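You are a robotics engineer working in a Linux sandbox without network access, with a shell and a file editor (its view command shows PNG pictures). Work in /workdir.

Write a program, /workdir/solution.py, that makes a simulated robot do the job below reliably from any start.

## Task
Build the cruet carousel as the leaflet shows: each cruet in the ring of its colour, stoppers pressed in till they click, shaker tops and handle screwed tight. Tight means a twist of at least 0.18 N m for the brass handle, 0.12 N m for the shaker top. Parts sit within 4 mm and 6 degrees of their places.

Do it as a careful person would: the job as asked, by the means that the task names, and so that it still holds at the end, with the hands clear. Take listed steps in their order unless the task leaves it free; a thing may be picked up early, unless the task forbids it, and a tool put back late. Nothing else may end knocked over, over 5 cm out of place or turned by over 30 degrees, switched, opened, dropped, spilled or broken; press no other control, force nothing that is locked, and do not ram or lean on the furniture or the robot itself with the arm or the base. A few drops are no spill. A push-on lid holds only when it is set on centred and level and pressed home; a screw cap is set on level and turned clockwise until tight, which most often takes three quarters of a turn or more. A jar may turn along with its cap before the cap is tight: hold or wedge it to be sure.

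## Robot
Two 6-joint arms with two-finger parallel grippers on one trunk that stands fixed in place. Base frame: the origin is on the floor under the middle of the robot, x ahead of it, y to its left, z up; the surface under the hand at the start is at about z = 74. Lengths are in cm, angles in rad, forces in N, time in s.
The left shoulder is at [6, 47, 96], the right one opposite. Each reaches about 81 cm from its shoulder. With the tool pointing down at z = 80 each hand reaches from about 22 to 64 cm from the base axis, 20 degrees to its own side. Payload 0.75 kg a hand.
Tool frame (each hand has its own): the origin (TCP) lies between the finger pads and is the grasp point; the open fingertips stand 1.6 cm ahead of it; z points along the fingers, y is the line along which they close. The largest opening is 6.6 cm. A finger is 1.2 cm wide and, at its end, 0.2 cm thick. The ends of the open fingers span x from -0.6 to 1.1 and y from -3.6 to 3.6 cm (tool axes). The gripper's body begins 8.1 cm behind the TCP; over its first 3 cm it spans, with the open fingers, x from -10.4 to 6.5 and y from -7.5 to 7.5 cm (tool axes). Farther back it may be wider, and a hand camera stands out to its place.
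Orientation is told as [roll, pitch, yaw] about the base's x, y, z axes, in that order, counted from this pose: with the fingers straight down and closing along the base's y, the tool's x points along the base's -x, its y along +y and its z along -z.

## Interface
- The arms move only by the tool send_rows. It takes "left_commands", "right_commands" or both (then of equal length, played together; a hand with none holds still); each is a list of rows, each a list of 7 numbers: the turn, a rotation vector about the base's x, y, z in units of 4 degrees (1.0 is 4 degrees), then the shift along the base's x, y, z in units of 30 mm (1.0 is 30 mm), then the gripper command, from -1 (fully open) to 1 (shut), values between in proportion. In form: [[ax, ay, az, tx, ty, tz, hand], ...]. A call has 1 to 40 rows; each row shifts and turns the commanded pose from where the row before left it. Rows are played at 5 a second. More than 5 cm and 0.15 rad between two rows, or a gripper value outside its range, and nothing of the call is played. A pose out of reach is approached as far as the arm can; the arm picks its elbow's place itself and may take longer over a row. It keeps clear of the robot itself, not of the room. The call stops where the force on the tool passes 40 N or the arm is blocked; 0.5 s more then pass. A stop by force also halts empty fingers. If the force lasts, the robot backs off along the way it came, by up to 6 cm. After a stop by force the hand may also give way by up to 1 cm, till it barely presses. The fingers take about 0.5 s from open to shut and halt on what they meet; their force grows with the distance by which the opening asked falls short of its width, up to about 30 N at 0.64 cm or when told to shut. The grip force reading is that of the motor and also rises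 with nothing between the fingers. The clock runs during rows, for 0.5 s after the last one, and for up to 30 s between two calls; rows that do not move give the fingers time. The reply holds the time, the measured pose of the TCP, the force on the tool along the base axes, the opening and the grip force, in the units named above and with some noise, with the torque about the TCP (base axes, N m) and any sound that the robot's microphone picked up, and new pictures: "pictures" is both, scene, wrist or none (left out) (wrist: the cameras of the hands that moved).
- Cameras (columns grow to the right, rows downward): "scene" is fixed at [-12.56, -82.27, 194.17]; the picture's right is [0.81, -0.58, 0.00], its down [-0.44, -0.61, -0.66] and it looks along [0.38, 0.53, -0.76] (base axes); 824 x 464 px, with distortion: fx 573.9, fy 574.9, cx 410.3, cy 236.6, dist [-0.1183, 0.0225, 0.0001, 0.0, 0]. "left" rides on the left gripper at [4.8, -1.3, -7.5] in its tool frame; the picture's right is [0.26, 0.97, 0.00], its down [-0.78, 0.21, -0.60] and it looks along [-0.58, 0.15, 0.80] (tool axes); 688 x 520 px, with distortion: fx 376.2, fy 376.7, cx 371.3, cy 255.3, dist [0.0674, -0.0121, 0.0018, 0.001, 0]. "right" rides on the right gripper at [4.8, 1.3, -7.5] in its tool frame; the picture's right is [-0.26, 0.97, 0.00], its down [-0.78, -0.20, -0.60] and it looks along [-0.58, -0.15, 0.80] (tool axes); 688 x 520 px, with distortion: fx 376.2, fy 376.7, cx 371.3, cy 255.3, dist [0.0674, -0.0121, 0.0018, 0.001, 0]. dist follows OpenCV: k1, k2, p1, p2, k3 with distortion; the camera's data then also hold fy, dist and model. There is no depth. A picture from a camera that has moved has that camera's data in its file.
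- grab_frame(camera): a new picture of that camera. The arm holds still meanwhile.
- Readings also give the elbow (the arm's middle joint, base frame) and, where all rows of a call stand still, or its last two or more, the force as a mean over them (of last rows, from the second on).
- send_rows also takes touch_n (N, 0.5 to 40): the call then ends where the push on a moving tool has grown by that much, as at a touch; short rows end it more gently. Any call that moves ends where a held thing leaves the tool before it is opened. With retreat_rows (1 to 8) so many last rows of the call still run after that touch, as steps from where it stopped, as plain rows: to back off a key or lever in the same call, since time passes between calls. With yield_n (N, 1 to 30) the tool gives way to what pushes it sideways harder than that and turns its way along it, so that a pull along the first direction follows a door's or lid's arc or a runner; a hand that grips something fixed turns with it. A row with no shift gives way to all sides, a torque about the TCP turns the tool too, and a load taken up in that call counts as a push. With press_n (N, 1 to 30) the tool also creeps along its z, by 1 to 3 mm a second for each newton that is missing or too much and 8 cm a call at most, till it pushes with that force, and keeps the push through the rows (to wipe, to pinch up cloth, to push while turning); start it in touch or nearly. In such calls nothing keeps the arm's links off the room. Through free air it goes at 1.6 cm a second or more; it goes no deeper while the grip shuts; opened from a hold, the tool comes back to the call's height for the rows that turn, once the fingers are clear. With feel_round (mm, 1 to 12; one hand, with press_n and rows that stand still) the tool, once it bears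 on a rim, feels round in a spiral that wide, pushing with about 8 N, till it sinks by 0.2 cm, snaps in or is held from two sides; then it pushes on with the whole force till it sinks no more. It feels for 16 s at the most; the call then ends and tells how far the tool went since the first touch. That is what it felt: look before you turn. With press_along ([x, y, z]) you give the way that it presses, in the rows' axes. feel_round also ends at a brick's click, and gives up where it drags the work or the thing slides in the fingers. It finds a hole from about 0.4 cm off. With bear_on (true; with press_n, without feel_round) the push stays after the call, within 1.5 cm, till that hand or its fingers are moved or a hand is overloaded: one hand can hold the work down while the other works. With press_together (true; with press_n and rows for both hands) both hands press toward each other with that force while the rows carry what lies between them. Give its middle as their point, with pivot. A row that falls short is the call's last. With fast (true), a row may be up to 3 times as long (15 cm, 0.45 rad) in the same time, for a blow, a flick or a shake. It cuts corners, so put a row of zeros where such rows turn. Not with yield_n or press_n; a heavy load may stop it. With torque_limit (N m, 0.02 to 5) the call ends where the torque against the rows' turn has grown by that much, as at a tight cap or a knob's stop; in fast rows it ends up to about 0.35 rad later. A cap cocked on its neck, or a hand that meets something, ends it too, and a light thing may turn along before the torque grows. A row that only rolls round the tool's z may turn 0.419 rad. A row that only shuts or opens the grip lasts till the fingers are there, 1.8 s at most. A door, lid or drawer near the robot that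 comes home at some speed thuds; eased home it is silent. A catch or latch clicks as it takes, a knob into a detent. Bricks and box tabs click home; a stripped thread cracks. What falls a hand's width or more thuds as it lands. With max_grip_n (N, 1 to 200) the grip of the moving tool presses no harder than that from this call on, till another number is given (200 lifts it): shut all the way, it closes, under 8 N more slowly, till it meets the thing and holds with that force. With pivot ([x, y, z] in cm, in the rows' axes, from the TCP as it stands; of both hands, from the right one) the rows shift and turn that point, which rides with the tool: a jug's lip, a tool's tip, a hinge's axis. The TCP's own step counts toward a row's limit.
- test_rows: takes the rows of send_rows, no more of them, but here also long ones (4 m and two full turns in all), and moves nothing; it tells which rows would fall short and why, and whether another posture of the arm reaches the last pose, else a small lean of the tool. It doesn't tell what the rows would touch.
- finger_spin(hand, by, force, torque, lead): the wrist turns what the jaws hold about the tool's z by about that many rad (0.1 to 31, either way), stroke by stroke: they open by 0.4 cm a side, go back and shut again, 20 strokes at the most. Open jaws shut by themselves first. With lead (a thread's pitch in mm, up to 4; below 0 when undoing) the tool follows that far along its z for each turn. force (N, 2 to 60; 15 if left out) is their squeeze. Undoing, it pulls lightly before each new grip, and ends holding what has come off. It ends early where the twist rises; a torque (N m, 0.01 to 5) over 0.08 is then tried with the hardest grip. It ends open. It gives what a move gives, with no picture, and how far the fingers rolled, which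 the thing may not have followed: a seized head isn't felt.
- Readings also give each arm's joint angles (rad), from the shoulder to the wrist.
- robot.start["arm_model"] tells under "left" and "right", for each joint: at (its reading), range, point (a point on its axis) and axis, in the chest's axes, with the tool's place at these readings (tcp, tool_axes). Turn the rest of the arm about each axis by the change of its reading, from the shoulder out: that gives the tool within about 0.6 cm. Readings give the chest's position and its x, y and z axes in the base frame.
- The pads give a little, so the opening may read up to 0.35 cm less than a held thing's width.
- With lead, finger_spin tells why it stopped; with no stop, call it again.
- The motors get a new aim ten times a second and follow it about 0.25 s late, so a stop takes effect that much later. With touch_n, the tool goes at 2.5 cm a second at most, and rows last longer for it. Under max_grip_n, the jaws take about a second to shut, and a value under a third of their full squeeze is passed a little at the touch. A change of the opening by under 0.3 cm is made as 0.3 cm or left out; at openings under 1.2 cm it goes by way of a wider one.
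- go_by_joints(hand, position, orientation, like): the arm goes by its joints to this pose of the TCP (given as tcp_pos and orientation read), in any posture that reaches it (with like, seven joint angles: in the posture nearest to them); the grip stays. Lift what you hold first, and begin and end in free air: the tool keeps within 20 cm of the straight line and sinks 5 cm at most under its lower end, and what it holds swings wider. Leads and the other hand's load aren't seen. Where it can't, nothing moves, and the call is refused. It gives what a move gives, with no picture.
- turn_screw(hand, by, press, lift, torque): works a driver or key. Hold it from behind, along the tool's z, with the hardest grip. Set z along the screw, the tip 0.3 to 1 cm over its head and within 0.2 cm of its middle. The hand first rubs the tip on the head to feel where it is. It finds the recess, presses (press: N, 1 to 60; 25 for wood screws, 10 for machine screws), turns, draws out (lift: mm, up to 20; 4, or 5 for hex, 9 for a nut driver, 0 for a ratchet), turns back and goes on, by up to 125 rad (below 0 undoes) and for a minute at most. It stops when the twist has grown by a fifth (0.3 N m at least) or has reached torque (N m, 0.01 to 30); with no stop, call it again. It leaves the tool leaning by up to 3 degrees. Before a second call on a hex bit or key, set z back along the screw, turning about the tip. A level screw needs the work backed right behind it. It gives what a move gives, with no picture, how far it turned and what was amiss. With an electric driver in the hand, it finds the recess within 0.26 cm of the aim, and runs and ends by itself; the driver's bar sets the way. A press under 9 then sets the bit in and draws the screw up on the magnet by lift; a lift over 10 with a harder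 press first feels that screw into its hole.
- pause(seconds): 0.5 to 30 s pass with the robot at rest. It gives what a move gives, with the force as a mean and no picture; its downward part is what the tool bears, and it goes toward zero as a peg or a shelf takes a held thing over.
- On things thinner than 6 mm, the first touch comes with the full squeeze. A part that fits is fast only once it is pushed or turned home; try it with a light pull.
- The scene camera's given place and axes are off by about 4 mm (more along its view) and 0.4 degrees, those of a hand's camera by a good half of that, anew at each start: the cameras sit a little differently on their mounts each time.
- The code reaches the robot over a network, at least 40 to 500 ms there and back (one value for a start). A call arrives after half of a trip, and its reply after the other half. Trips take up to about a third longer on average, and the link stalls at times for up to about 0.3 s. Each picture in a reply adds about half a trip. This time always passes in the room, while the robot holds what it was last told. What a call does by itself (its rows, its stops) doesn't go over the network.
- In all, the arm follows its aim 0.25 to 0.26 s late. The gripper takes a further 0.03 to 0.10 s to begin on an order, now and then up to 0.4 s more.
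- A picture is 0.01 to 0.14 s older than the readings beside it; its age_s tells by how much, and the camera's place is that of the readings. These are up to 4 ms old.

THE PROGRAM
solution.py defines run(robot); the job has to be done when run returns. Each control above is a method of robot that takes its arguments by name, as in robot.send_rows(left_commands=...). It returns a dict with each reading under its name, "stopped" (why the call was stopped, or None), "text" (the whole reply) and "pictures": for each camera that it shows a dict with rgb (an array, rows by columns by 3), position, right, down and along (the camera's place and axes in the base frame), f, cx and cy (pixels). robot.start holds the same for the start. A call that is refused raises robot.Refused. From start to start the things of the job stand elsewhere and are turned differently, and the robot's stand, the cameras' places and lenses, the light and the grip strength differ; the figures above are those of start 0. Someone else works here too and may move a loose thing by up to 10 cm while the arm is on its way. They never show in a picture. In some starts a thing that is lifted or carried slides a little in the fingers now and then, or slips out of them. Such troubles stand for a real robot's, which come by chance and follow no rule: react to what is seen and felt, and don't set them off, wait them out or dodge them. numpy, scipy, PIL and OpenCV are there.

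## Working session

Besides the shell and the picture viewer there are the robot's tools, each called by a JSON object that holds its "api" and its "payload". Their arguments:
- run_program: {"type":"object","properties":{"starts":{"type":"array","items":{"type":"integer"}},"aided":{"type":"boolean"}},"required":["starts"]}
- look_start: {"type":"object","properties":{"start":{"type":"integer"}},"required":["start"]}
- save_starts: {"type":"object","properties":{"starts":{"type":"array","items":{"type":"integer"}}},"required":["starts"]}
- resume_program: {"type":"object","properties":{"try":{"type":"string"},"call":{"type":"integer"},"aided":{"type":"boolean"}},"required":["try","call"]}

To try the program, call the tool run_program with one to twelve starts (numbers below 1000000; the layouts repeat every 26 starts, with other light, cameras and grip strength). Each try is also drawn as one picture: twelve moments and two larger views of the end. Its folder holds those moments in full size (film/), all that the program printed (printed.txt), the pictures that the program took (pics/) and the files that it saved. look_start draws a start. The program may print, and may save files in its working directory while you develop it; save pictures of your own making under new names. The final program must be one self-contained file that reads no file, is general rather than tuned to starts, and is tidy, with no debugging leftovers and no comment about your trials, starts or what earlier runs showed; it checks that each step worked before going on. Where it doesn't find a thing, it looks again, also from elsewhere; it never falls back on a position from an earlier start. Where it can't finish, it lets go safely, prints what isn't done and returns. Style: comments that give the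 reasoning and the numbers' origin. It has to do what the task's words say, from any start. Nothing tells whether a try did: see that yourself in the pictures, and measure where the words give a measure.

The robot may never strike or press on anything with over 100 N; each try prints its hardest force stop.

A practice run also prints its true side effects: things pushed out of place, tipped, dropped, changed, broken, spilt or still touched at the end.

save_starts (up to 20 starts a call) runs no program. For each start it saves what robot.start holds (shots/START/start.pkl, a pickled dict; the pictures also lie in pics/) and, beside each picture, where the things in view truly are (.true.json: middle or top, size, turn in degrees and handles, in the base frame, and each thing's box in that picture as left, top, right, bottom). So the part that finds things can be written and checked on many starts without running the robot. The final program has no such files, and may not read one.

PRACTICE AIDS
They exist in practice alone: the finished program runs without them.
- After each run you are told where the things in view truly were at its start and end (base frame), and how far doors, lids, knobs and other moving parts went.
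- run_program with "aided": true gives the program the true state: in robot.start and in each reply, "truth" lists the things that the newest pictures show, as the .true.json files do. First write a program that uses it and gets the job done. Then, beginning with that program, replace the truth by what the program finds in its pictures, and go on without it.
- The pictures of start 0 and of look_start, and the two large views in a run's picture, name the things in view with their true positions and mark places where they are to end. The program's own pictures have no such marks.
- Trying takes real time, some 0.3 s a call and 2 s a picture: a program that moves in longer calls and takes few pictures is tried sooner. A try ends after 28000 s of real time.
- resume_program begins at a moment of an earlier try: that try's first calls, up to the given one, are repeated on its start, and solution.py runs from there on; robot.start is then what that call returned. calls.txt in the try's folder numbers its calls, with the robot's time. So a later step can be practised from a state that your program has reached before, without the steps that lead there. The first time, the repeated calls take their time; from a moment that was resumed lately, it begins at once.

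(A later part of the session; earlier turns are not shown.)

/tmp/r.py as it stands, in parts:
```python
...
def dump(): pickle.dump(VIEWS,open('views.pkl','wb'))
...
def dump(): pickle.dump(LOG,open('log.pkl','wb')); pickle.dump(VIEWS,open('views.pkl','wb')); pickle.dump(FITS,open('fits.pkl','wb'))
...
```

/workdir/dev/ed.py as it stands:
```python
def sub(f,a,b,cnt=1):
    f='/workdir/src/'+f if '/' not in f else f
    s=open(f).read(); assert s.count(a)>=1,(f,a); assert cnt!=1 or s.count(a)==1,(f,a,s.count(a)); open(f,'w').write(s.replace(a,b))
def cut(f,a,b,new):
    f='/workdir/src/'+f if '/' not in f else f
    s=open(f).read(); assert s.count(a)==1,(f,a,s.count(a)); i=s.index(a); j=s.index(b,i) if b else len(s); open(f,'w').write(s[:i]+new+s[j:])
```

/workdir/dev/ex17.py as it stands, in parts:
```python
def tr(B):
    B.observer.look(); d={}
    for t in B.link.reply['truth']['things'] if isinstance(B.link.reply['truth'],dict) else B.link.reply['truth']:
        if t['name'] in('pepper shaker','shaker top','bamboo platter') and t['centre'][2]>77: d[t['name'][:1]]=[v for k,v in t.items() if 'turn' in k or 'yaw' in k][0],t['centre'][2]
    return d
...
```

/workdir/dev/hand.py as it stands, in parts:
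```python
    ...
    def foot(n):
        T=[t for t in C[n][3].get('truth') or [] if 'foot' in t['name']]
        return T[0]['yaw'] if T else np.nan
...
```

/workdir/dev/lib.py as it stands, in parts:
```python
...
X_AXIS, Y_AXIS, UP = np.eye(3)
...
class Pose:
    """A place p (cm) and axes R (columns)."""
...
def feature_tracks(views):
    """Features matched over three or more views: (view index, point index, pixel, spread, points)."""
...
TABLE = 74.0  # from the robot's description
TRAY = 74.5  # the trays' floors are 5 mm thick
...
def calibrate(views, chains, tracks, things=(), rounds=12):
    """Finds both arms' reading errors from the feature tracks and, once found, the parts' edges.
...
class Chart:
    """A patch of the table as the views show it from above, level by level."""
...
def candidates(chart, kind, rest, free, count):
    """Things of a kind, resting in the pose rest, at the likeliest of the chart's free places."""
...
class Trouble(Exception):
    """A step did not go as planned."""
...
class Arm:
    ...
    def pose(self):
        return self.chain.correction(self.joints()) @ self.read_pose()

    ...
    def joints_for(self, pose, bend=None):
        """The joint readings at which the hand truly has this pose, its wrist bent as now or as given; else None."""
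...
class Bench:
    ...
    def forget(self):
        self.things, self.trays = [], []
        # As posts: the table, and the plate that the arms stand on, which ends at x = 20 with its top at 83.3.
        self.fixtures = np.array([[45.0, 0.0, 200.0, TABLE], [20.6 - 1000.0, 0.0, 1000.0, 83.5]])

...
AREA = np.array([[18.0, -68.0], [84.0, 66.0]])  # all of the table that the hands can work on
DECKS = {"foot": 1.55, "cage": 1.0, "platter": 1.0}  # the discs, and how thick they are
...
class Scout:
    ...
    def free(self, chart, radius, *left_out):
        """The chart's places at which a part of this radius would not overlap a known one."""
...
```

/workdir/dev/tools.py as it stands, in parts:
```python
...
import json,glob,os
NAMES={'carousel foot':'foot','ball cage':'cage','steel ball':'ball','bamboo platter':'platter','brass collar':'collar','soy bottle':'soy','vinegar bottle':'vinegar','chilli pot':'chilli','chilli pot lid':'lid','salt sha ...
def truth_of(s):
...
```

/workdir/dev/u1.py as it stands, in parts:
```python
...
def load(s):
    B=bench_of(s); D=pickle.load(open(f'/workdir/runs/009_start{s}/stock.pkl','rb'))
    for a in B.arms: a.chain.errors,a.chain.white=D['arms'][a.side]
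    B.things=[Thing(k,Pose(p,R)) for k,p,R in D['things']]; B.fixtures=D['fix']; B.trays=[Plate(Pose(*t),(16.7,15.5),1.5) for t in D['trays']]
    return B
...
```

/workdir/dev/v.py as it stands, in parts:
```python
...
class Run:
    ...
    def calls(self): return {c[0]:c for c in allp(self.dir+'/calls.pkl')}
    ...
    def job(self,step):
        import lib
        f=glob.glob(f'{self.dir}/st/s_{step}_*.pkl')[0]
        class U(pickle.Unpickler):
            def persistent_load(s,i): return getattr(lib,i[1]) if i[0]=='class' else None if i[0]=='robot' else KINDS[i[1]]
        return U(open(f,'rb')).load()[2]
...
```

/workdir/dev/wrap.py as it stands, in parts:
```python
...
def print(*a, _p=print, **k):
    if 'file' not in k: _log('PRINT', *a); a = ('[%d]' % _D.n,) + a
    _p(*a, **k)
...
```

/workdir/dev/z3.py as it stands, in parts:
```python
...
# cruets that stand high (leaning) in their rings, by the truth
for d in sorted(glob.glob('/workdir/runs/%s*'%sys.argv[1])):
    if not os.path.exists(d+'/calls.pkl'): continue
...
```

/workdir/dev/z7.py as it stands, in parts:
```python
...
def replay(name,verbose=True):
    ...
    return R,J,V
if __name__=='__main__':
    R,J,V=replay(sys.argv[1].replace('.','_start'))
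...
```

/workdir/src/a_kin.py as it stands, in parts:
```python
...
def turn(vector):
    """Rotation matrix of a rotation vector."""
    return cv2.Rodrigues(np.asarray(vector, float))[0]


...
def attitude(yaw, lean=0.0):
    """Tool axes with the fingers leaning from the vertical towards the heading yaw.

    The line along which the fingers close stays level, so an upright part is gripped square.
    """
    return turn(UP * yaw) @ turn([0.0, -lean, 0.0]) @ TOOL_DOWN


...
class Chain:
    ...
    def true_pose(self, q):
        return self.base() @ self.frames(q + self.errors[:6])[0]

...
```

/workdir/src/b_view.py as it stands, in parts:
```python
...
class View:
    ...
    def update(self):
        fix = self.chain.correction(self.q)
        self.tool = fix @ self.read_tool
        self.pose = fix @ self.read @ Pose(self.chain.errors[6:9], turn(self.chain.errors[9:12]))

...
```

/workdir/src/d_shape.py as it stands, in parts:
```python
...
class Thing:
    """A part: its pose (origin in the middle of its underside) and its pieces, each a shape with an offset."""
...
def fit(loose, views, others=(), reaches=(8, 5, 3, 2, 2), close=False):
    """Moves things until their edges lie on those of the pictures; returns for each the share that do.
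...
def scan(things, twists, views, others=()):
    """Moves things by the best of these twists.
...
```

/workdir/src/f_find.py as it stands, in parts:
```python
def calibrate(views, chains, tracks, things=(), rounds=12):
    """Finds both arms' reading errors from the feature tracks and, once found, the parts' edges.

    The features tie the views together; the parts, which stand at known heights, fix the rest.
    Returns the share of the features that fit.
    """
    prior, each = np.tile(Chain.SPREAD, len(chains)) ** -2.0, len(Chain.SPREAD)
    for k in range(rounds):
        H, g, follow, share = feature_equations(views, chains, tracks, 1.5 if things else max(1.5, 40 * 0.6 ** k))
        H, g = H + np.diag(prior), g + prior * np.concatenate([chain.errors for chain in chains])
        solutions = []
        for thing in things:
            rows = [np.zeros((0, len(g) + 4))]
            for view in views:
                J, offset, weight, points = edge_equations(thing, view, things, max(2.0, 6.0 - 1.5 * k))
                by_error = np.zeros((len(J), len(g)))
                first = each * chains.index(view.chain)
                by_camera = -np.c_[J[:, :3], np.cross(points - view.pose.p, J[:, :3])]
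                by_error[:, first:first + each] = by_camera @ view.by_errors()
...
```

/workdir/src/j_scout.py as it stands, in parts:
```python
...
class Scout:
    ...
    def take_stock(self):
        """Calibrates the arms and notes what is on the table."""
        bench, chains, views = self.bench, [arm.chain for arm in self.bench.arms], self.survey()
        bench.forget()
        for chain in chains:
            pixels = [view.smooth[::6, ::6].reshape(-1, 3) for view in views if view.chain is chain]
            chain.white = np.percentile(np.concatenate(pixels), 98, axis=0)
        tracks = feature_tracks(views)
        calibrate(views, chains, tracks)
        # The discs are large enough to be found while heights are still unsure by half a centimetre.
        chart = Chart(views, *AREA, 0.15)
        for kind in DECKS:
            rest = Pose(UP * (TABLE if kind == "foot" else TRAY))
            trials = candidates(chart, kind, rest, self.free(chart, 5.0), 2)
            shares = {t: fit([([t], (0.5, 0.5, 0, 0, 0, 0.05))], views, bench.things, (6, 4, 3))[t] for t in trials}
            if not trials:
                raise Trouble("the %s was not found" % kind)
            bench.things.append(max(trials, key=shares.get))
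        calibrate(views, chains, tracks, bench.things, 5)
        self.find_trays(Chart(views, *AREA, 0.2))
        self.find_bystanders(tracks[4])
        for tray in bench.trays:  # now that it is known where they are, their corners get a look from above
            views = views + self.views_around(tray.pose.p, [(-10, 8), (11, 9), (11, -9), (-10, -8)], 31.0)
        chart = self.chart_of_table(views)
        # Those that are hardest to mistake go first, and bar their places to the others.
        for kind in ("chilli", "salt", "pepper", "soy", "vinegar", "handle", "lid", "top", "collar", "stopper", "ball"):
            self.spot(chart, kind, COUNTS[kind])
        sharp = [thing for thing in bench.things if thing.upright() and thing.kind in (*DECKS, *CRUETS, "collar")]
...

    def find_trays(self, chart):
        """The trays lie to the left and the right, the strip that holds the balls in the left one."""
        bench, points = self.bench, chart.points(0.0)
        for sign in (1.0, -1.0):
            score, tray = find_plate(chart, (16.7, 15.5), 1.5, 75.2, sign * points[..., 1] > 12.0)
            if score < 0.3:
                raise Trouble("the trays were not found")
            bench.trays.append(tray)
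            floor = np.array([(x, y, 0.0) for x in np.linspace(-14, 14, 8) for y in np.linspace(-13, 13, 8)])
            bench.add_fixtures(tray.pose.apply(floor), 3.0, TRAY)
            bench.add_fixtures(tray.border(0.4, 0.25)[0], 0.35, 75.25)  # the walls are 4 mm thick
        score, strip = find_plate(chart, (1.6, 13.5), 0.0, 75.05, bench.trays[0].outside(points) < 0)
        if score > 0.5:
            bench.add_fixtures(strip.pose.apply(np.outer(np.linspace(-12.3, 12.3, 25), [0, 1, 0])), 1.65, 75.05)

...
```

```bash
cd /workdir/dev; sed -n '/^def edge_equations/,$p' ../src/d_shape.py; cat > z8.py <<'E'
from z7 import *
R,J,V=replay(sys.argv[1].replace('.','_start')); V=V[:24]; b=J.bench; chains=[a.chain for a in b.arms]
tracks=feature_tracks(V); calibrate(V,chains,tracks)
def show(tag):
    P=tracks[4]; P=P[(P[:,2]<76)&(P[:,2]>72)&(P[:,0]>28)&(P[:,0]<80)]
    print(tag,' | '.join('%s %s %s'%(np.degrees(c.errors[1:3]).round(2),c.errors[12:15],np.degrees(c.errors[15:]).round(2)) for c in chains))
    print('    z hist',np.histogram(P[:,2],np.arange(73,75.9,.15))[0])
    for t in b.things:
        u=Thing(t.kind,t.pose); s0=fit([([u],(0.2,0.2,0,0,0,0.02))],V,(),(3,2))[u]; scan([u],np.outer(np.arange(-1.2,1.2,.05),[0,0,1,0,0,0]),V,()); s=fit([([u],(0.3,0.3,0.3,0.02,0.02,0.02))],V,(),(6,4,3,2))[u]
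        print('    ',t.kind,t.pose.p,'%.2f'%s0,'free',u.pose.p,np.degrees(u.pose.R[:2,2]).round(1),'%.2f'%s)
chart=Chart(V,*AREA,0.15)
for kind in DECKS:
    rest=Pose(UP*(TABLE if kind=='foot' else TRAY)); trials=candidates(chart,kind,rest,J.scout.free(chart,5.0),2)
    shares={t:fit([([t],(0.5,0.5,0,0,0,0.05))],V,b.things,(6,4,3))[t] for t in trials}; b.things.append(max(trials,key=shares.get))
show('first')
for k in range(5):
    c=time.process_time(); calibrate(V,chains,tracks,b.things,5); show('round %d %.1fs'%(k,time.process_time()-c))
E
time python z8.py 033.93
```

```text
def edge_equations(thing, view, others, reach):
    """Edge misses of a thing in a view: (change with its twist, misses in px, weights, points)."""
    points, normals = thing.outline(view, others)
    if len(points) < 4:
        return np.zeros((0, 6)), np.zeros(0), np.zeros(0), np.zeros((0, 3))
    # Nearer than 20 cm, the sections' own error of some 0.3 mm outgrows a pixel.
    reach *= np.clip(20.0 / np.linalg.norm(thing.middle() - view.pose.p), 1.0, 2.0)
    offset, clear = nearest_edges(view, view.project(points), normals, reach)
    across = np.einsum("ni,nij->nj", normals, view.by_point(points))
    weight = clear / (1 + (offset / (0.35 * reach + 0.3)) ** 2) ** 2
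    return np.c_[across, np.cross(points - thing.pose.p, across)], offset, weight, points


def fit(loose, views, others=(), reaches=(8, 5, 3, 2, 2), close=False):
    """Moves things until their edges lie on those of the pictures; returns for each the share that do.

    loose lists (things, spread): these things may be off together, about the first one's origin, by
    six sizes (cm, rad) along the base axes, or by twists given as rows. Each view may be off by the
    half millimetre that the calibration leaves. In close work, though, places count as the working
    hand sees them: its view, the first, stays, and the others are shifted to agree with it.
    """
    bases = [np.diag(spread) if np.ndim(spread) == 1 else np.array(spread) for _, spread in loose]
    bases = [basis[np.abs(basis).sum(axis=1) > 0] for basis in bases]
    ends = np.cumsum([0] + [len(basis) for basis in bases])
    twists = {thing: np.zeros((ends[-1], 6)) for group, _ in loose for thing in group}
    for (group, _), basis, first in zip(loose, bases, ends):
        for thing in group:
            swing = np.cross(basis[:, 3:], thing.pose.p - group[0].pose.p)
            twists[thing][first:first + len(basis)] = np.c_[basis[:, :3] + swing, basis[:, 3:]]
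    total, others = np.zeros(ends[-1]), list(dict.fromkeys([*twists, *others]))
    gives = [0.0] + [0.1] * (len(views) - 1) if close else [0.05] * len(views)
    drifts = np.zeros((len(views), 3))
    for reach in reaches:
        H, g, solutions = np.eye(len(total)), -total, []
        tally = {thing: np.array([0.0, 5.0]) for thing in twists}
        for view, give, drift in zip(views, gives, drifts):
            N = np.zeros((len(total) + 4,) * 2)
            for thing, twist in twists.items():
                J, offset, weight, _ = edge_equations(thing, view, others, reach)
                A = np.c_[J[:, :3] * give, J @ twist.T, offset]
                N += A.T @ (A * weight[:, None])
                tally[thing] += weight.sum(), len(weight)
            N[:3, -1] -= drift
            solutions.append(np.linalg.solve(N[:3, :3] + np.eye(3), N[:3, 3:]))
            N = N[3:, 3:] - N[3:, :3] @ solutions[-1]
            H, g = H + N[:-1, :-1], g + N[:-1, -1]
        step = np.linalg.solve(H, g)
        total = total + step
        for thing, twist in twists.items():
            thing.pose = thing.pose.moved(step @ twist)
        for view, give, drift, solved in zip(views, gives, drifts, solutions) if close else ():
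            drift += solved @ np.r_[-step, 1.0]
            view.shift(give * solved @ np.r_[step, -1.0])
    # A ball mirrors its surroundings, so its faint edge says little about whether it is there.
    return {thing: thing.glint(views, others) if thing.kind == "ball" else good / count
            for thing, (good, count) in tally.items()}


def showing_through(thing, host, views, others):
    """The share that shows of those of the host's edges which the thing would hide if it were there."""
    good, count = 0.0, 5.0
    for view in views:
        points, normals = host.outline(view, [other for other in others if other is not thing], 3.0)
        behind = thing.blocks(points, view.pose.p)
        if behind.sum() > 3:
            offset, clear = nearest_edges(view, view.project(points[behind]), normals[behind], 2)
            good, count = good + (clear / (1 + offset ** 2) ** 2).sum(), count + behind.sum()
    return good / count


def shift_grid(first, second, reach, step):
    """Twists that shift along two directions by up to reach."""
    ticks = np.arange(-round(reach / step), round(reach / step) + 1) * step
    return np.array([np.r_[a * first + b * second, 0, 0, 0] for a in ticks for b in ticks if math.hypot(a, b) <= reach])


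def best_twist(things, twists, views, others):
    """Of many small motions about the first thing's origin the one that matches best, and how well (0..1)."""
    origin, others = things[0].pose.p, list(dict.fromkeys([*things, *others]))
    turns = Rotation.from_rotvec(twists[:, 3:]).as_matrix()
    score, count = np.zeros(len(twists)), 1
    for view in views:
        points, normals = map(np.concatenate, zip(*[thing.outline(view, others, 8.0) for thing in things]))
        if len(points):
            pixels = view.project((points - origin) @ turns.transpose(0, 2, 1) + origin + twists[:, None, :3])
            across, along = (np.sum((view.tones(pixels + d) - view.tones(pixels - d)) ** 2, axis=-1)
                             for d in (1.3 * normals, normals[:, ::-1] * [1.3, -1.3]))
            score, count = score + (across / (across + 3 * along + 0.3)).sum(axis=1), count + len(points)
    # Chance moves the score by a quarter of the count's root; a motion has to gain more than that.
    size = np.linalg.norm(twists, axis=1)
    best = np.argmax(score - 0.6 * math.sqrt(count) * np.sqrt(size / size.max()))
    return twists[best], score[best] / (count + 10)


def scan(things, twists, views, others=()):
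    """Moves things by the best of these twists.

    This finds the right edges where fit, which goes to the nearest ones, would settle on wrong ones.
    """
    twist, origin = best_twist(things, twists, views, others)[0], things[0].pose.p
    for thing in things:
        thing.pose = Pose(origin + twist[:3], turn(twist[3:])) @ thing.pose.shifted(-origin)
first [ 0.66 -0.11] [ 0.24  0.14 -0.16] [-0.15  0.05] | [ 1.2  -0.25] [-0.24 -0.14  0.16] [ 0.28 -0.05]
    z hist [ 5 11 10  3  2  3  2  2  2  7  3 10  6 11  4  8  7  7 11]
     foot [49.8  -1.37 74.  ] 0.14 free [50.18 -1.21 73.38] [ 1.  -0.2] 0.45
     cage [ 57.58 -38.98  74.5 ] 0.17 free [ 58.11 -39.11  73.77] [ 0.7 -0.1] 0.38
     platter [52.75 22.48 74.5 ] 0.24 free [53.04 22.56 73.85] [ 0.6 -0.2] 0.44
round 0 1.6s [ 0.49 -0.16] [ 0.22  0.18 -0.49] [-0.11 -0.52] | [ 1.32 -0.29] [-0.27 -0.17  0.46] [ 0.23 -0.39]
    z hist [ 0  0  7  9  8  4  1  2  2  4  2  4  8  5  8  7 12  6  2]
     foot [50.2  -1.23 74.  ] 0.28 free [50.41 -1.1  73.7 ] [ 0.6 -0.2] 0.39
     cage [ 58.09 -39.1   74.5 ] 0.30 free [ 58.31 -39.13  74.22] [ 0.2 -0.1] 0.51
     platter [53.11 22.56 74.5 ] 0.26 free [53.34 22.64 74.09] [ 0.  -0.1] 0.45
round 1 1.5s [ 0.77 -0.24] [ 0.24  0.28 -0.4 ] [-0.35 -0.84] | [ 1.13 -0.24] [-0.24 -0.28  0.08] [ 0.16 -0.95]
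    z hist [ 0  1  0  1  3 11  9  2  3  1  3  2  3  2  9 11  6  7  9]
     foot [50.49 -1.28 74.  ] 0.52 free [50.54 -1.29 73.93] [0.1 0. ] 0.51
     cage [ 58.52 -39.25  74.5 ] 0.51 free [ 58.51 -39.24  74.52] [-0.3  0. ] 0.52
     platter [53.3  22.47 74.5 ] 0.40 free [53.44 22.52 74.33] [-0.3  0.1] 0.57
round 2 1.5s [ 0.63 -0.09] [ 0.23  0.3  -0.09] [-0.16 -0.69] | [ 1.01 -0.19] [-0.23 -0.3   0.14] [ 0.17 -0.79]
    z hist [ 0  0  0  1  0  4 15  5  3  5  0  3  2  2  6  8  7 10  8]
     foot [50.45 -1.27 74.  ] 0.55 free [50.46 -1.27 73.98] [ 0.2 -0.1] 0.55
     cage [ 58.47 -39.24  74.5 ] 0.52 free [ 58.47 -39.23  74.5 ] [-0.3  0. ] 0.52
     platter [53.32 22.59 74.5 ] 0.59 free [53.33 22.59 74.49] [-0.2 -0. ] 0.60
round 3 1.5s [ 0.62 -0.09] [ 0.23  0.3  -0.07] [-0.15 -0.69] | [ 1.01 -0.19] [-0.23 -0.3   0.14] [ 0.17 -0.79]
    z hist [ 0  0  0  1  0  4 14  6  3  5  0  3  2  2  6  7  8 10  8]
     foot [50.45 -1.26 74.  ] 0.55 free [50.45 -1.26 73.98] [ 0.2 -0.1] 0.55
     cage [ 58.47 -39.24  74.5 ] 0.52 free [ 58.46 -39.23  74.5 ] [-0.3  0. ] 0.52
     platter [53.32 22.6  74.5 ] 0.59 free [53.32 22.6  74.49] [-0.2 -0. ] 0.60
round 4 1.5s [ 0.62 -0.09] [ 0.23  0.3  -0.08] [-0.15 -0.69] | [ 1.01 -0.19] [-0.23 -0.3   0.14] [ 0.17 -0.79]
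    z hist [ 0  0  0  1  0  4 14  6  3  5  0  3  2  2  6  7  8 10  8]
     foot [50.45 -1.26 74.  ] 0.55 free [50.45 -1.26 73.98] [ 0.2 -0.1] 0.55
     cage [ 58.47 -39.24  74.5 ] 0.52 free [ 58.47 -39.23  74.5 ] [-0.3  0. ] 0.52
     platter [53.32 22.6  74.5 ] 0.59 free [53.32 22.6  74.49] [-0.2 -0. ] 0.60
real	0m22.010s
user	0m35.147s
sys	0m0.512s
```

```bash
cd /workdir/dev; cat > /tmp/e3.py <<'E'
from ed import *
cut('j_scout.py','        # The discs are large enough to be found while','        self.find_trays(Chart(','''        self.find_decks(views, chains, tracks)
''')
sub('j_scout.py','''    def find_trays(self, chart):''','''    def find_decks(self, views, chains, tracks):
        """Finds the discs, and by them the table's height and slope, of which the features tell nothing."""
        things, chart, rises = self.bench.things, Chart(views, *AREA, 0.15), []
        levels = {kind: TABLE if kind == "foot" else TRAY for kind in DECKS}
        for kind, level in levels.items():
            # Heights are still unsure by a centimetre, as the arms' stand may slope by a degree.
            trials = [trial for off in (0.0, -0.6, 0.6)
                      for trial in candidates(chart, kind, Pose(UP * (level + off)), self.free(chart, 5.0), 2 - bool(off))]
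            if not trials:
                raise Trouble("the %s was not found" % kind)
            shares = {}
            for trial in trials:
                scan([trial], np.outer(np.arange(-0.6, 0.6, 0.05), [0, 0, 1, 0, 0, 0]), views, things)
                shares.update(fit([([trial], (0.5, 0.5, 0.3, 0.02, 0.02, 0.05))], views, things, (6, 4, 3)))
            things.append(max(trials, key=shares.get))
            rises.append(level - things[-1].pose.p[2])
        for thing in things:
            thing.pose = Pose([*thing.pose.p[:2], levels[thing.kind]], turn(UP * thing.pose.yaw()))
        tracks[4][:, 2] += np.median(rises)
        for chain in chains:
            chain.errors[14] += np.median(rises)
        for _ in range(6):  # edges draw the solution along by only a few pixels a round
            before = np.array([thing.pose.p for thing in things])
            calibrate(views, chains, tracks, things, 5)
            if np.abs([thing.pose.p for thing in things] - before).max() < 0.02:
                break

    def find_trays(self, chart):''')
sub('f_find.py','''    for k in range(rounds):
        H, g, follow, share''','''    for k in range(rounds):
        for view in views:
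            view.update()
        H, g, follow, share''')
sub('f_find.py','''        for view in views:
            view.update()
    return share''','''    for view in views:
        view.update()
    return share''')
E
grep -n "atan2(.*R\[1, 0\]" ../src/*.py; sed -n '/^class Pose/,/^def /p' ../src/a_kin.py; sed -n '/^class View/,$p' ../src/b_view.py; sed -n 1,52p ../src/b_view.py
```

```text
../src/k_carousel.py:100:        return math.atan2(self.foot.pose.R[1, 0], self.foot.pose.R[0, 0])
../src/k_carousel.py:163:        thing.pose = Pose(seat.place(seat.proud), turn(UP * math.atan2(thing.pose.R[1, 0], thing.pose.R[0, 0])))
class Pose:
    """A place p (cm) and axes R (columns)."""

    def __init__(self, p, R=None):
        self.p = np.array(p, float)
        self.R = np.eye(3) if R is None else np.array(R, float)

    def __matmul__(self, other):
        return Pose(self.p + self.R @ other.p, self.R @ other.R)

    def inverse(self):
        return Pose(-self.R.T @ self.p, self.R.T)

    def apply(self, points):
        return np.asarray(points) @ self.R.T + self.p

    def local(self, points):
        return (np.asarray(points) - self.p) @ self.R

    def shifted(self, by):
        return Pose(self.p + by, self.R)

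    def moved(self, twist):
        """Shifted by twist[:3] and turned about its own origin by twist[3:] (base axes)."""
        return Pose(self.p + twist[:3], turn(twist[3:]) @ self.R)

    def twist_to(self, other):
        return np.r_[other.p - self.p, turn_of(other.R @ self.R.T)]

    def tilt(self):
        return math.acos(min(1.0, self.R[2, 2]))


class Chain:
    """One arm's geometry, and the errors of its readings once they are calibrated.

    The errors are a constant offset in each joint, a small shift and turn of the hand camera on
    its mount, and a small shift and tilt of the arm's base.
    """

    JOINTS = [0, 1, 3, 4, 5, 6]  # the third of the seven readings is a fixed dummy
    # Their spread before calibration (cm, rad), from the robot's description: "2 to 6 degrees" at the
    # wrist, "some millimetres" in place, and 0.2 cm and 0.2 degrees for the camera, more along its view.
    SPREAD = np.r_[[0.015] * 3, [0.05] * 3, 0.17, 0.17, 0.33, [0.003] * 3, [0.5] * 3, [0.006] * 2]

    def __init__(self, start, side):
        model = start["arm_model"][side]
        chest = Pose(start["chest position"])
        self.axes = unit(np.array(model["axis"], float)[self.JOINTS])
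        self.points = chest.apply(np.array(model["point"], float)[self.JOINTS])
        self.tool = Pose(chest.apply(model["tcp"]), Rotation.from_matrix(np.array(model["tool_axes"]).T).as_matrix())
        self.limits = np.array(model["range"])[self.JOINTS]
        # Refer everything to the posture with all joints at zero: the arm straight up.
        self.tool, self.axes, self.points = self.frames(-np.array(model["at"])[self.JOINTS])
        self.shoulder = self.points[1]
        self.errors = np.zeros(len(self.SPREAD))
        self.white = np.full(3, 255.0)  # what its camera reads for a white surface

    def frames(self, q):
        """The tool's pose and each joint's axis and point at the joint angles q."""
        at = Pose(np.zeros(3))
        axes, points = [], []
        for axis, point, angle in zip(self.axes, self.points, q):
            axes.append(at.R @ axis)
            points.append(at.apply(point))
            R = turn(axis * angle)
            at = at @ Pose(point - R @ point, R)
        return at @ self.tool, np.array(axes), np.array(points)

    def jacobian(self, q, point=None):
        tool, axes, points = self.frames(q)
        return np.r_[np.cross(axes, (tool.p if point is None else point) - points).T, axes.T]

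    def solve(self, pose, bend):
        """Joint angles for a tool pose, elbow up, with the wrist bent down (1) or up (-1); None if out of reach."""
        upper, fore = self.points[2] - self.shoulder, self.points[4] - self.points[2]
        a, b = np.linalg.norm(upper), np.linalg.norm(fore)
        w = pose.p - pose.R[:, 2] * np.linalg.norm(self.tool.p - self.points[4]) - self.shoulder
        d = np.linalg.norm(w)
        if not 12.0 < d < a + b:
            return None
        crank = math.atan2(upper[0], upper[2])
        elbow = math.acos((d * d - a * a - b * b) / (2 * a * b))
        swing = math.atan2(w[1], w[0])
        lift = math.atan2(math.hypot(w[0], w[1]), w[2]) - math.atan2(b * math.sin(elbow), a + b * math.cos(elbow))
        M = (turn(UP * swing) @ turn([0.0, lift + elbow, 0.0])).T @ pose.R
        q = np.array([swing, lift - crank, elbow + crank, math.atan2(bend * M[1, 2], bend * M[0, 2]),
                      bend * math.acos(np.clip(M[2, 2], -1, 1)), math.atan2(bend * M[2, 1], -bend * M[2, 0])])
        q *= np.round(self.axes.sum(axis=1))  # the left arm counts some joints the other way
        for _ in range(2):  # the model's axes are not exactly square: polish
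            q = q + np.linalg.lstsq(self.jacobian(q), self.frames(q)[0].twist_to(pose), rcond=1e-4)[0]
        return q

    def base(self):
        """The rigid motion that takes the arm from where it should stand to where it does."""
        R = turn([*self.errors[15:17], 0.0])
        return Pose(self.errors[12:15] + self.shoulder - R @ self.shoulder, R)

    def true_pose(self, q):
        return self.base() @ self.frames(q + self.errors[:6])[0]

    def correction(self, q):
        """The rigid motion that takes the hand from where it is read to where it is."""
        return self.true_pose(q) @ self.frames(q)[0].inverse()
class View:
    """A picture with its camera; the camera's pose follows the arm's calibration."""

    def __init__(self, picture, chain, q, tool, opening):
        self.rgb = np.ascontiguousarray(picture["rgb"][:, :, :3])
        axes = np.array([picture["right"], picture["down"], picture["along"]], float).T
        self.read = Pose(picture["position"], Rotation.from_matrix(axes).as_matrix())
        self.focal = np.array([picture["f"], picture.get("fy", picture["f"])], float)
        self.centre = np.array([picture["cx"], picture["cy"]], float)
        self.dist = np.array(picture.get("dist", np.zeros(5)), float)
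        self.chain, self.q, self.read_tool, self.opening = chain, q, tool, opening
        self.size = np.array(self.rgb.shape[1::-1])
        self.smooth = cv2.GaussianBlur(self.rgb, (0, 0), 0.8)  # against the grain
        self.other_hands = []  # (pose, hulls) of a hand that works in this view
        self._clear = None
        self.update()

    def update(self):
        fix = self.chain.correction(self.q)
        self.tool = fix @ self.read_tool
        self.pose = fix @ self.read @ Pose(self.chain.errors[6:9], turn(self.chain.errors[9:12]))

    def shift(self, by):
        self.tool, self.pose = self.tool.shifted(by), self.pose.shifted(by)

    def by_errors(self):
        """How the camera's pose (shift, turn) changes with each of the arm's errors."""
        joints = self.chain.jacobian(self.q + self.chain.errors[:6], self.pose.p)
        base = np.block([[np.eye(3), -skew(self.pose.p - self.chain.shoulder)], [np.zeros((3, 3)), np.eye(3)]])
        return np.c_[joints, np.kron(np.eye(2), self.pose.R), base[:, :5]]

    def project(self, points):
        """Pixels of base-frame points; those behind or far beside the camera land off the picture."""
        c = self.pose.local(points)
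        depth = np.maximum(c[..., 2], 1e-3)
        x, y = np.clip(c[..., 0] / depth, -1.6, 1.6), np.clip(c[..., 1] / depth, -1.6, 1.6)
        k1, k2, p1, p2 = self.dist[:4]
        r2 = x * x + y * y
        gain = 1 + r2 * (k1 + k2 * r2)
        u = x * gain + 2 * p1 * x * y + p2 * (r2 + 2 * x * x)
        v = y * gain + p1 * (r2 + 2 * y * y) + 2 * p2 * x * y
        return np.stack([u, v], -1) * self.focal + self.centre

    def by_point(self, points):
        """Change of the pixels with the points (n x 2 x 3); the slight distortion is left out."""
        c = self.pose.local(points)
        J = np.zeros((len(c), 2, 3))
        J[:, 0, 0] = J[:, 1, 1] = 1 / c[:, 2]
        J[:, :, 2] = -c[:, :2] / c[:, 2:] ** 2
        return (J * self.focal[:, None]) @ self.pose.R.T

    def rays(self, pixels):
        K = np.array([[self.focal[0], 0, self.centre[0]], [0, self.focal[1], self.centre[1]], [0, 0, 1]])
        flat = cv2.undistortPoints(np.asarray(pixels, float).reshape(-1, 1, 2), K, self.dist).reshape(-1, 2)
        return unit(np.c_[flat, np.ones(len(flat))]) @ self.pose.R.T

    def on_level(self, pixels, z):
        d = self.rays(pixels)
        return self.pose.p + d * ((z - self.pose.p[2]) / np.minimum(d[:, 2], -1e-3))[:, None]

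    def may_show(self, centre, size):
        """Whether any of a sphere lies in the field of view, near enough to be measured."""
        x, y, z = self.pose.local(centre)
        return abs(x) < z + 1.5 * size and abs(y) < 0.7 * z + 1.3 * size and math.hypot(x, y, z) < 42.0 + size

    def in_sight(self, points, margin=0.1):
        """Whether points lie in the picture and not behind the fingers."""
        pixels = self.project(points)
        seen = ((pixels > 3) & (pixels < self.size - 4)).all(axis=1)
        hands = [(self.tool, finger_hulls(self.opening))] + self.other_hands
        for tool, hulls in hands if seen.any() else ():
            local, eye = tool.local(points[seen]), tool.local(self.pose.p)
            seen[seen] = ~np.any([hull_blocks(planes, local, eye, margin) for planes in hulls], axis=0)
        return seen

    def clear_at(self, pixels):
        """Like in_sight, but quick and coarse: by pixels, for things beyond the fingers."""
        if self._clear is None:
            grid = np.mgrid[0:self.size[1]:4, 0:self.size[0]:4][::-1].transpose(1, 2, 0)
            seen = self.in_sight(self.pose.p + 30.0 * self.rays(grid + 0.0), 0.2)
            self._clear = cv2.erode(seen.reshape(grid.shape[:2]).astype(np.float32), np.ones((3, 3)))
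        return cv2.remap(self._clear, pixels / 4, None, cv2.INTER_NEAREST)

    def sample(self, pixels):
        """Colours at pixels."""
        flat = pixels.reshape(-1, 2).astype(np.float32)
        rows = -(-len(flat) // 1000)  # remap takes maps of limited width only
        grid = np.resize(flat, (rows, 1000, 2))
        colours = cv2.remap(self.smooth, grid, None, cv2.INTER_LINEAR, borderMode=cv2.BORDER_REPLICATE)
        return colours.reshape(-1, 3)[:len(flat)].reshape(pixels.shape[:-1] + (3,)).astype(np.float32)

    def tones(self, pixels):
        """Roots of the colours at pixels; in these, edges in the shade are comparable with those in the light."""
        return np.sqrt(self.sample(pixels) + 15.0)


class Block:
    """A convex piece of the hand, lofted through rectangles (x0, x1, y0, y1, z)."""

    def __init__(self, spacing, *slices):
        corners = [(x, y, z) for x0, x1, y0, y1, z in slices for x in (x0, x1) for y in (y0, y1)]
        self.planes = np.unique(ConvexHull(corners).equations.round(5), axis=0)
        points = []
        for a, b in zip(np.array(slices), np.array(slices[1:])):
            for x0, x1, y0, y1, z in np.linspace(a, b, int(abs(b[4] - a[4]) / spacing) + 2):
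                xs, ys = (np.linspace(u, v, int((v - u) / spacing) + 2) for u, v in ((x0, x1), (y0, y1)))
                points += [(x, y, z) for x in xs for y in ys if x in (x0, x1) or y in (y0, y1) or z == slices[0][4]]
        self.points = np.array(points)


# The hand in tool axes (cm). A finger's y counts outward from its pad: a blade that widens from
# the tip, then its thick root. Finger sizes are read off the hand camera's pictures; those of the
# palm, the camera's stalk and the housing opposite to it are from the robot's description.
PAD_X, TIP_Z = 0.35, 1.6
FINGER = [Block(0.6, (-0.25, 0.95, 0.0, 0.2, TIP_Z), (-1.7, 2.7, 0.2, 2.0, -4.8)),
          Block(1.2, (-1.7, 2.7, 0.3, 2.2, -4.8), (-2.3, 3.2, 0.4, 2.2, -5.5), (-2.3, 3.2, 0.4, 2.2, -6.4),
                (-1.8, 1.8, 0.4, 2.2, -8.1))]
BODY = [Block(1.6, (-2.8, 2.8, -7.5, 7.5, -8.1), (-3.5, 3.5, -7.5, 7.5, -11.5)),
        Block(2.5, (-3.5, 3.5, -3.5, 3.5, -11.5), (-3.5, 3.5, -3.5, 3.5, -23.0)),
        Block(1.2, (2.5, 6.5, -2.8, 2.8, -6.6), (2.5, 6.5, -2.8, 2.8, -10.5)),
        Block(1.8, (-10.4, -2.8, -2.8, 2.8, -10.0), (-10.4, -2.8, -2.8, 2.8, -16.0))]


def finger_hulls(opening):
    return [np.c_[block.planes[:, :3] * [1.0, sign, 1.0], block.planes[:, 3] - block.planes[:, 1] * opening / 2]
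            for sign in (1.0, -1.0) for block in FINGER]


def hand_hulls(opening):
    return finger_hulls(opening) + [block.planes for block in BODY]


def finger_points(opening):
    one = np.concatenate([block.points for block in FINGER]) + [0.0, opening / 2, 0.0]
    return np.r_[one, one * [1.0, -1.0, 1.0]]


BODY_POINTS = np.concatenate([block.points for block in BODY])


def hull_blocks(planes, points, eye, margin):
    """Whether the sight lines from points to eye pass through the hull, grown by margin."""
    a = points @ planes[:, :3].T + planes[:, 3] - margin
    b = eye @ planes[:, :3].T + planes[:, 3] - margin
    with np.errstate(divide="ignore", invalid="ignore"):
        t = a / (a - b)
```

```bash
cd /workdir/dev; cat > /tmp/e3.py <<'E'
from ed import *
cut('j_scout.py','        # The discs are large enough to be found while','        self.find_trays(Chart(','''        self.find_decks(views, chains, tracks)
''')
sub('j_scout.py','''    def find_trays(self, chart):''','''    def find_deck(self, chart, kind, level):
        """Finds a disc while heights are unsure by a centimetre, as they are if the stand slopes by a degree."""
        things, free, shares = self.bench.things, self.free(chart, 5.0), {}
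        for off in (0.0, -0.7, 0.7):
            for trial in candidates(chart, kind, Pose(UP * (level + off)), free, 1 if off else 2):
                scan([trial], np.outer(np.arange(-0.6, 0.6, 0.05), [0, 0, 1, 0, 0, 0]), chart.views, things)
                shares.update(fit([([trial], (0.5, 0.5, 0.3, 0.02, 0.02, 0.05))], chart.views, things, (6, 4, 3)))
        if not shares:
            raise Trouble("the %s was not found" % kind)
        return max(shares, key=shares.get)

    def find_decks(self, views, chains, tracks):
        """Finds the discs, and by them the table's height and slope, of which the features tell nothing."""
        things, chart, rises = self.bench.things, Chart(views, *AREA, 0.15), []
        for kind, level in zip(DECKS, (TABLE, TRAY, TRAY)):
            things.append(self.find_deck(chart, kind, level))
            rises.append(level - things[-1].pose.p[2])
        for thing, rise in zip(things, rises):
            thing.pose = Pose(thing.pose.p + UP * rise, turn(UP * thing.pose.yaw()))
        tracks[4][:, 2] += np.median(rises)
        for chain in chains:
            chain.errors[14] += np.median(rises)
        for _ in range(6):  # edges draw the solution along by only a few pixels at a time
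            before = np.array([thing.pose.p for thing in things])
            calibrate(views, chains, tracks, things, 5)
            if np.abs([thing.pose.p for thing in things] - before).max() < 0.02:
                break

    def find_trays(self, chart):''')
sub('f_find.py','''    for k in range(rounds):
        H, g, follow, share''','''    for view in views:
        view.update()
    for k in range(rounds):
        H, g, follow, share''')
sub('a_kin.py','''        return math.acos(min(1.0, self.R[2, 2]))
''','''        return math.acos(min(1.0, self.R[2, 2]))

    def yaw(self):
        return math.atan2(self.R[1, 0], self.R[0, 0])
''')
sub('k_carousel.py','return math.atan2(self.foot.pose.R[1, 0], self.foot.pose.R[0, 0])','return self.foot.pose.yaw()')
sub('k_carousel.py','math.atan2(thing.pose.R[1, 0], thing.pose.R[0, 0])','thing.pose.yaw()')
E
PYTHONPATH=.:$PYTHONPATH python /tmp/e3.py; ./dev.sh; cat > z9.py <<'E'
from z7 import *
from multiprocessing import Pool
cv2.setNumThreads(1)
def truth0(R):
    T={}
    for n,c in R.calls().items():
        if n>40: break
        for t in c[3].get('truth') or []: T.setdefault(t['name'],[]).append(t['centre'])
    return T
def one(a):
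    name,perts=a
    R,J,V=replay(name); V=V[:24]; b=J.bench; chains=[a.chain for a in b.arms]; T=truth0(R); out=[]
    f='/tmp/tracks_%s.pkl'%name
    if not os.path.exists(f):
        tracks=feature_tracks(V); calibrate(V,chains,tracks); pickle.dump((tracks,[c.errors for c in chains]),open(f,'wb'))
    for dz,tx,ty in perts:
        tracks,E=pickle.load(open(f,'rb'))
        for c,e in zip(chains,E): c.errors=e
        if dz or tx or ty:
            w=np.radians([tx,ty,0]); o=np.array([50,0,74.]); tracks[4][:]+=UP*dz+np.cross(w,tracks[4]-o)
            for c in chains: c.errors[12:15]+=UP*dz+np.cross(w,c.shoulder-o); c.errors[15:17]+=w[:2]
        for v in V: v.update()
        b.forget(); n=[0]; cal=calibrate; first=[]
        def cc(*a):
            n[0]+=1; first.append(chains[0].errors[14]-E0); return cal(*a)
        E0=chains[0].errors[14]; lib.calibrate=cc; t0=time.process_time(); J.scout.find_decks(V,chains,tracks); t0=time.process_time()-t0; lib.calibrate=cal
        sh=[fit([([u],(0.05,0.05,0,0,0,0.02))],V,(),(2,))[u] for t in b.things for u in [Thing(t.kind,t.pose)]]
        err=[(t.pose.p[:2]-T[k][0][:2])*10 if k in T else np.zeros(2) for t,k in zip(b.things,('carousel foot','ball cage','bamboo platter'))]
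        old=R.job(1).bench.arms if not (dz or tx or ty) else None
        P=np.array([45.,0,80.]); d=''
        if old:
            d=' vs old '+' '.join(str(np.round(10*(a.chain.true_pose(q).p-o.chain.true_pose(q).p),0).astype(int)) for a,o in zip(b.arms,old) for q in [a.joints_for(Pose([40,a.sign*10,80],attitude(0.)))])
        out.append('%s %s rise %.2f n%d %.0fs tilt %s shares %s err %.1f%s'%(name[-11:],(dz,tx,ty) if dz or tx or ty else '',first[0],n[0],t0,np.degrees((chains[0].errors[15:]+chains[1].errors[15:])/2).round(2),np.round(sh,2),np.abs(err).max(),d))
    return '\n'.join(out)
if __name__=='__main__':
    perts=eval(sys.argv[1])
    names=[os.path.basename(d) for p in sys.argv[2:] for d in sorted(glob.glob('/workdir/runs/%s*'%p))]
    with Pool(2) as p:
        for r in p.imap(one,[(n,perts) for n in names]): print(r,flush=True)
E
export OMP_NUM_THREADS=1 OPENBLAS_NUM_THREADS=1; time python z9.py "[(0,0,0)]" 033_ 032_
```

```text
33_start101  rise -0.24 n3 7s tilt [0.02 0.11] shares [0.6  0.59 0.51] err 4.0 vs old [0 0 0] [0 0 0]
33_start103  rise 0.40 n2 6s tilt [ 0.05 -0.47] shares [0.6  0.62 0.64] err 4.4 vs old [0 0 0] [ 0  1 -1]
033_start78  rise -0.03 n2 5s tilt [-0.01  0.06] shares [0.64 0.64 0.54] err 2.8 vs old [0 0 0] [0 1 0]
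033_start80  rise 0.14 n2 6s tilt [-0.03 -0.09] shares [0.64 0.67 0.53] err 8.8 vs old [ 0  0 -1] [ 0  0 -1]
033_start82  rise 0.07 n2 6s tilt [ 0.01 -0.08] shares [0.64 0.66 0.64] err 1.9 vs old [0 0 0] [ 0  0 -1]
033_start93  rise 0.72 n2 6s tilt [ 0.01 -0.74] shares [0.55 0.52 0.59] err 2.4 vs old [-1  1  2] [-1  1  0]
033_start95  rise -0.43 n2 6s tilt [-0.23  0.52] shares [0.62 0.75 0.6 ] err 6.8 vs old [-2  1  0] [-2 -2 -1]
033_start96  rise -0.08 n2 6s tilt [0.16 0.19] shares [0.59 0.56 0.57] err 6.9 vs old [0 0 0] [ 0  0 -1]
033_start98  rise -0.50 n2 5s tilt [0.17 0.39] shares [0.59 0.6  0.57] err 1.5 vs old [0 0 0] [0 0 0]
033_start99  rise 0.17 n2 6s tilt [ 0.18 -0.16] shares [0.62 0.66 0.58] err 2.1 vs old [0 0 0] [0 0 0]
032_start55  rise -0.02 n2 6s tilt [0.08 0.06] shares [0.58 0.61 0.61] err 4.6 vs old [0 0 0] [0 0 0]
032_start57  rise 0.07 n2 6s tilt [0.11 0.03] shares [0.56 0.7  0.52] err 10.0 vs old [0 0 0] [ 0  0 -1]
032_start59  rise -0.07 n2 6s tilt [0.2  0.03] shares [0.66 0.73 0.6 ] err 4.1 vs old [1 0 0] [ 1  0 -1]
032_start60  rise -0.07 n2 6s tilt [-0.02  0.15] shares [0.62 0.58 0.62] err 1.8 vs old [-1  0  0] [ 0  0 -1]
032_start61  rise -0.22 n2 5s tilt [0.12 0.16] shares [0.55 0.6  0.55] err 5.1 vs old [ 0 -1  0] [0 0 0]
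032_start62  rise -0.42 n2 6s tilt [-0.02  0.4 ] shares [0.6  0.61 0.61] err 2.0 vs old [0 0 0] [0 0 0]
032_start63  rise 0.09 n2 6s tilt [ 0.16 -0.15] shares [0.61 0.65 0.63] err 7.1 vs old [0 0 0] [ 0  0 -1]
032_start64  rise -0.11 n2 6s tilt [-0.02  0.19] shares [0.6  0.55 0.62] err 3.5 vs old [0 0 0] [0 0 0]
032_start66  rise -0.19 n2 6s tilt [0.19 0.16] shares [0.61 0.6  0.61] err 6.3 vs old [ 0 -1  0] [ 0  0 -1]
032_start71  rise -0.14 n2 6s tilt [0.14 0.1 ] shares [0.57 0.65 0.57] err 5.0 vs old [0 0 0] [0 0 0]
real	3m2.951s
user	5m53.394s
sys	0m7.155s
```

```bash
cd /workdir/dev; export OMP_NUM_THREADS=1 OPENBLAS_NUM_THREADS=1; time python z9.py "[(-0.6,0,-0.),(-0.5,0.7,0.6),(0.8,-0.7,-0.5),(0,0.8,0)]" 033_start93 033_start95 033_start103 033_start98
```

```text
033_start93 (-0.6, 0, -0.0) rise 1.21 n3 7s tilt [ 0.01 -0.74] shares [0.55 0.52 0.59] err 2.4
033_start93 (-0.5, 0.7, 0.6) rise 0.98 n4 7s tilt [ 0.01 -0.74] shares [0.55 0.52 0.59] err 2.4
033_start93 (0.8, -0.7, -0.5) rise -0.17 n3 6s tilt [ 0.01 -0.74] shares [0.55 0.52 0.59] err 2.4
033_start93 (0, 0.8, 0) rise 0.66 n3 7s tilt [ 0.01 -0.74] shares [0.55 0.52 0.59] err 2.4
033_start95 (-0.6, 0, -0.0) rise 0.18 n2 6s tilt [-0.23  0.52] shares [0.62 0.75 0.6 ] err 6.8
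033_start95 (-0.5, 0.7, 0.6) rise 0.04 n3 6s tilt [-0.23  0.52] shares [0.62 0.75 0.6 ] err 6.8
033_start95 (0.8, -0.7, -0.5) rise -1.20 n3 6s tilt [-0.23  0.52] shares [0.62 0.75 0.6 ] err 6.8
033_start95 (0, 0.8, 0) rise -0.45 n3 6s tilt [-0.23  0.52] shares [0.62 0.75 0.6 ] err 6.8
33_start103 (-0.6, 0, -0.0) rise 0.96 n2 6s tilt [ 0.05 -0.47] shares [0.6  0.62 0.64] err 4.4
33_start103 (-0.5, 0.7, 0.6) rise 0.96 n2 5s tilt [ 0.05 -0.48] shares [0.6  0.62 0.64] err 4.4
33_start103 (0.8, -0.7, -0.5) rise -0.55 n5 7s tilt [ 0.05 -0.48] shares [0.6  0.62 0.64] err 4.4
33_start103 (0, 0.8, 0) rise 0.49 n3 6s tilt [ 0.05 -0.47] shares [0.6  0.62 0.64] err 4.4
033_start98 (-0.6, 0, -0.0) rise 0.10 n2 6s tilt [0.17 0.39] shares [0.59 0.6  0.57] err 1.5
033_start98 (-0.5, 0.7, 0.6) rise 0.19 n3 6s tilt [0.17 0.38] shares [0.59 0.6  0.57] err 1.5
033_start98 (0.8, -0.7, -0.5) rise -1.17 n3 6s tilt [0.17 0.39] shares [0.6  0.6  0.57] err 1.5
033_start98 (0, 0.8, 0) rise -0.33 n3 6s tilt [0.17 0.39] shares [0.59 0.6  0.57] err 1.5
real	0m52.558s
user	1m40.578s
sys	0m0.630s
```

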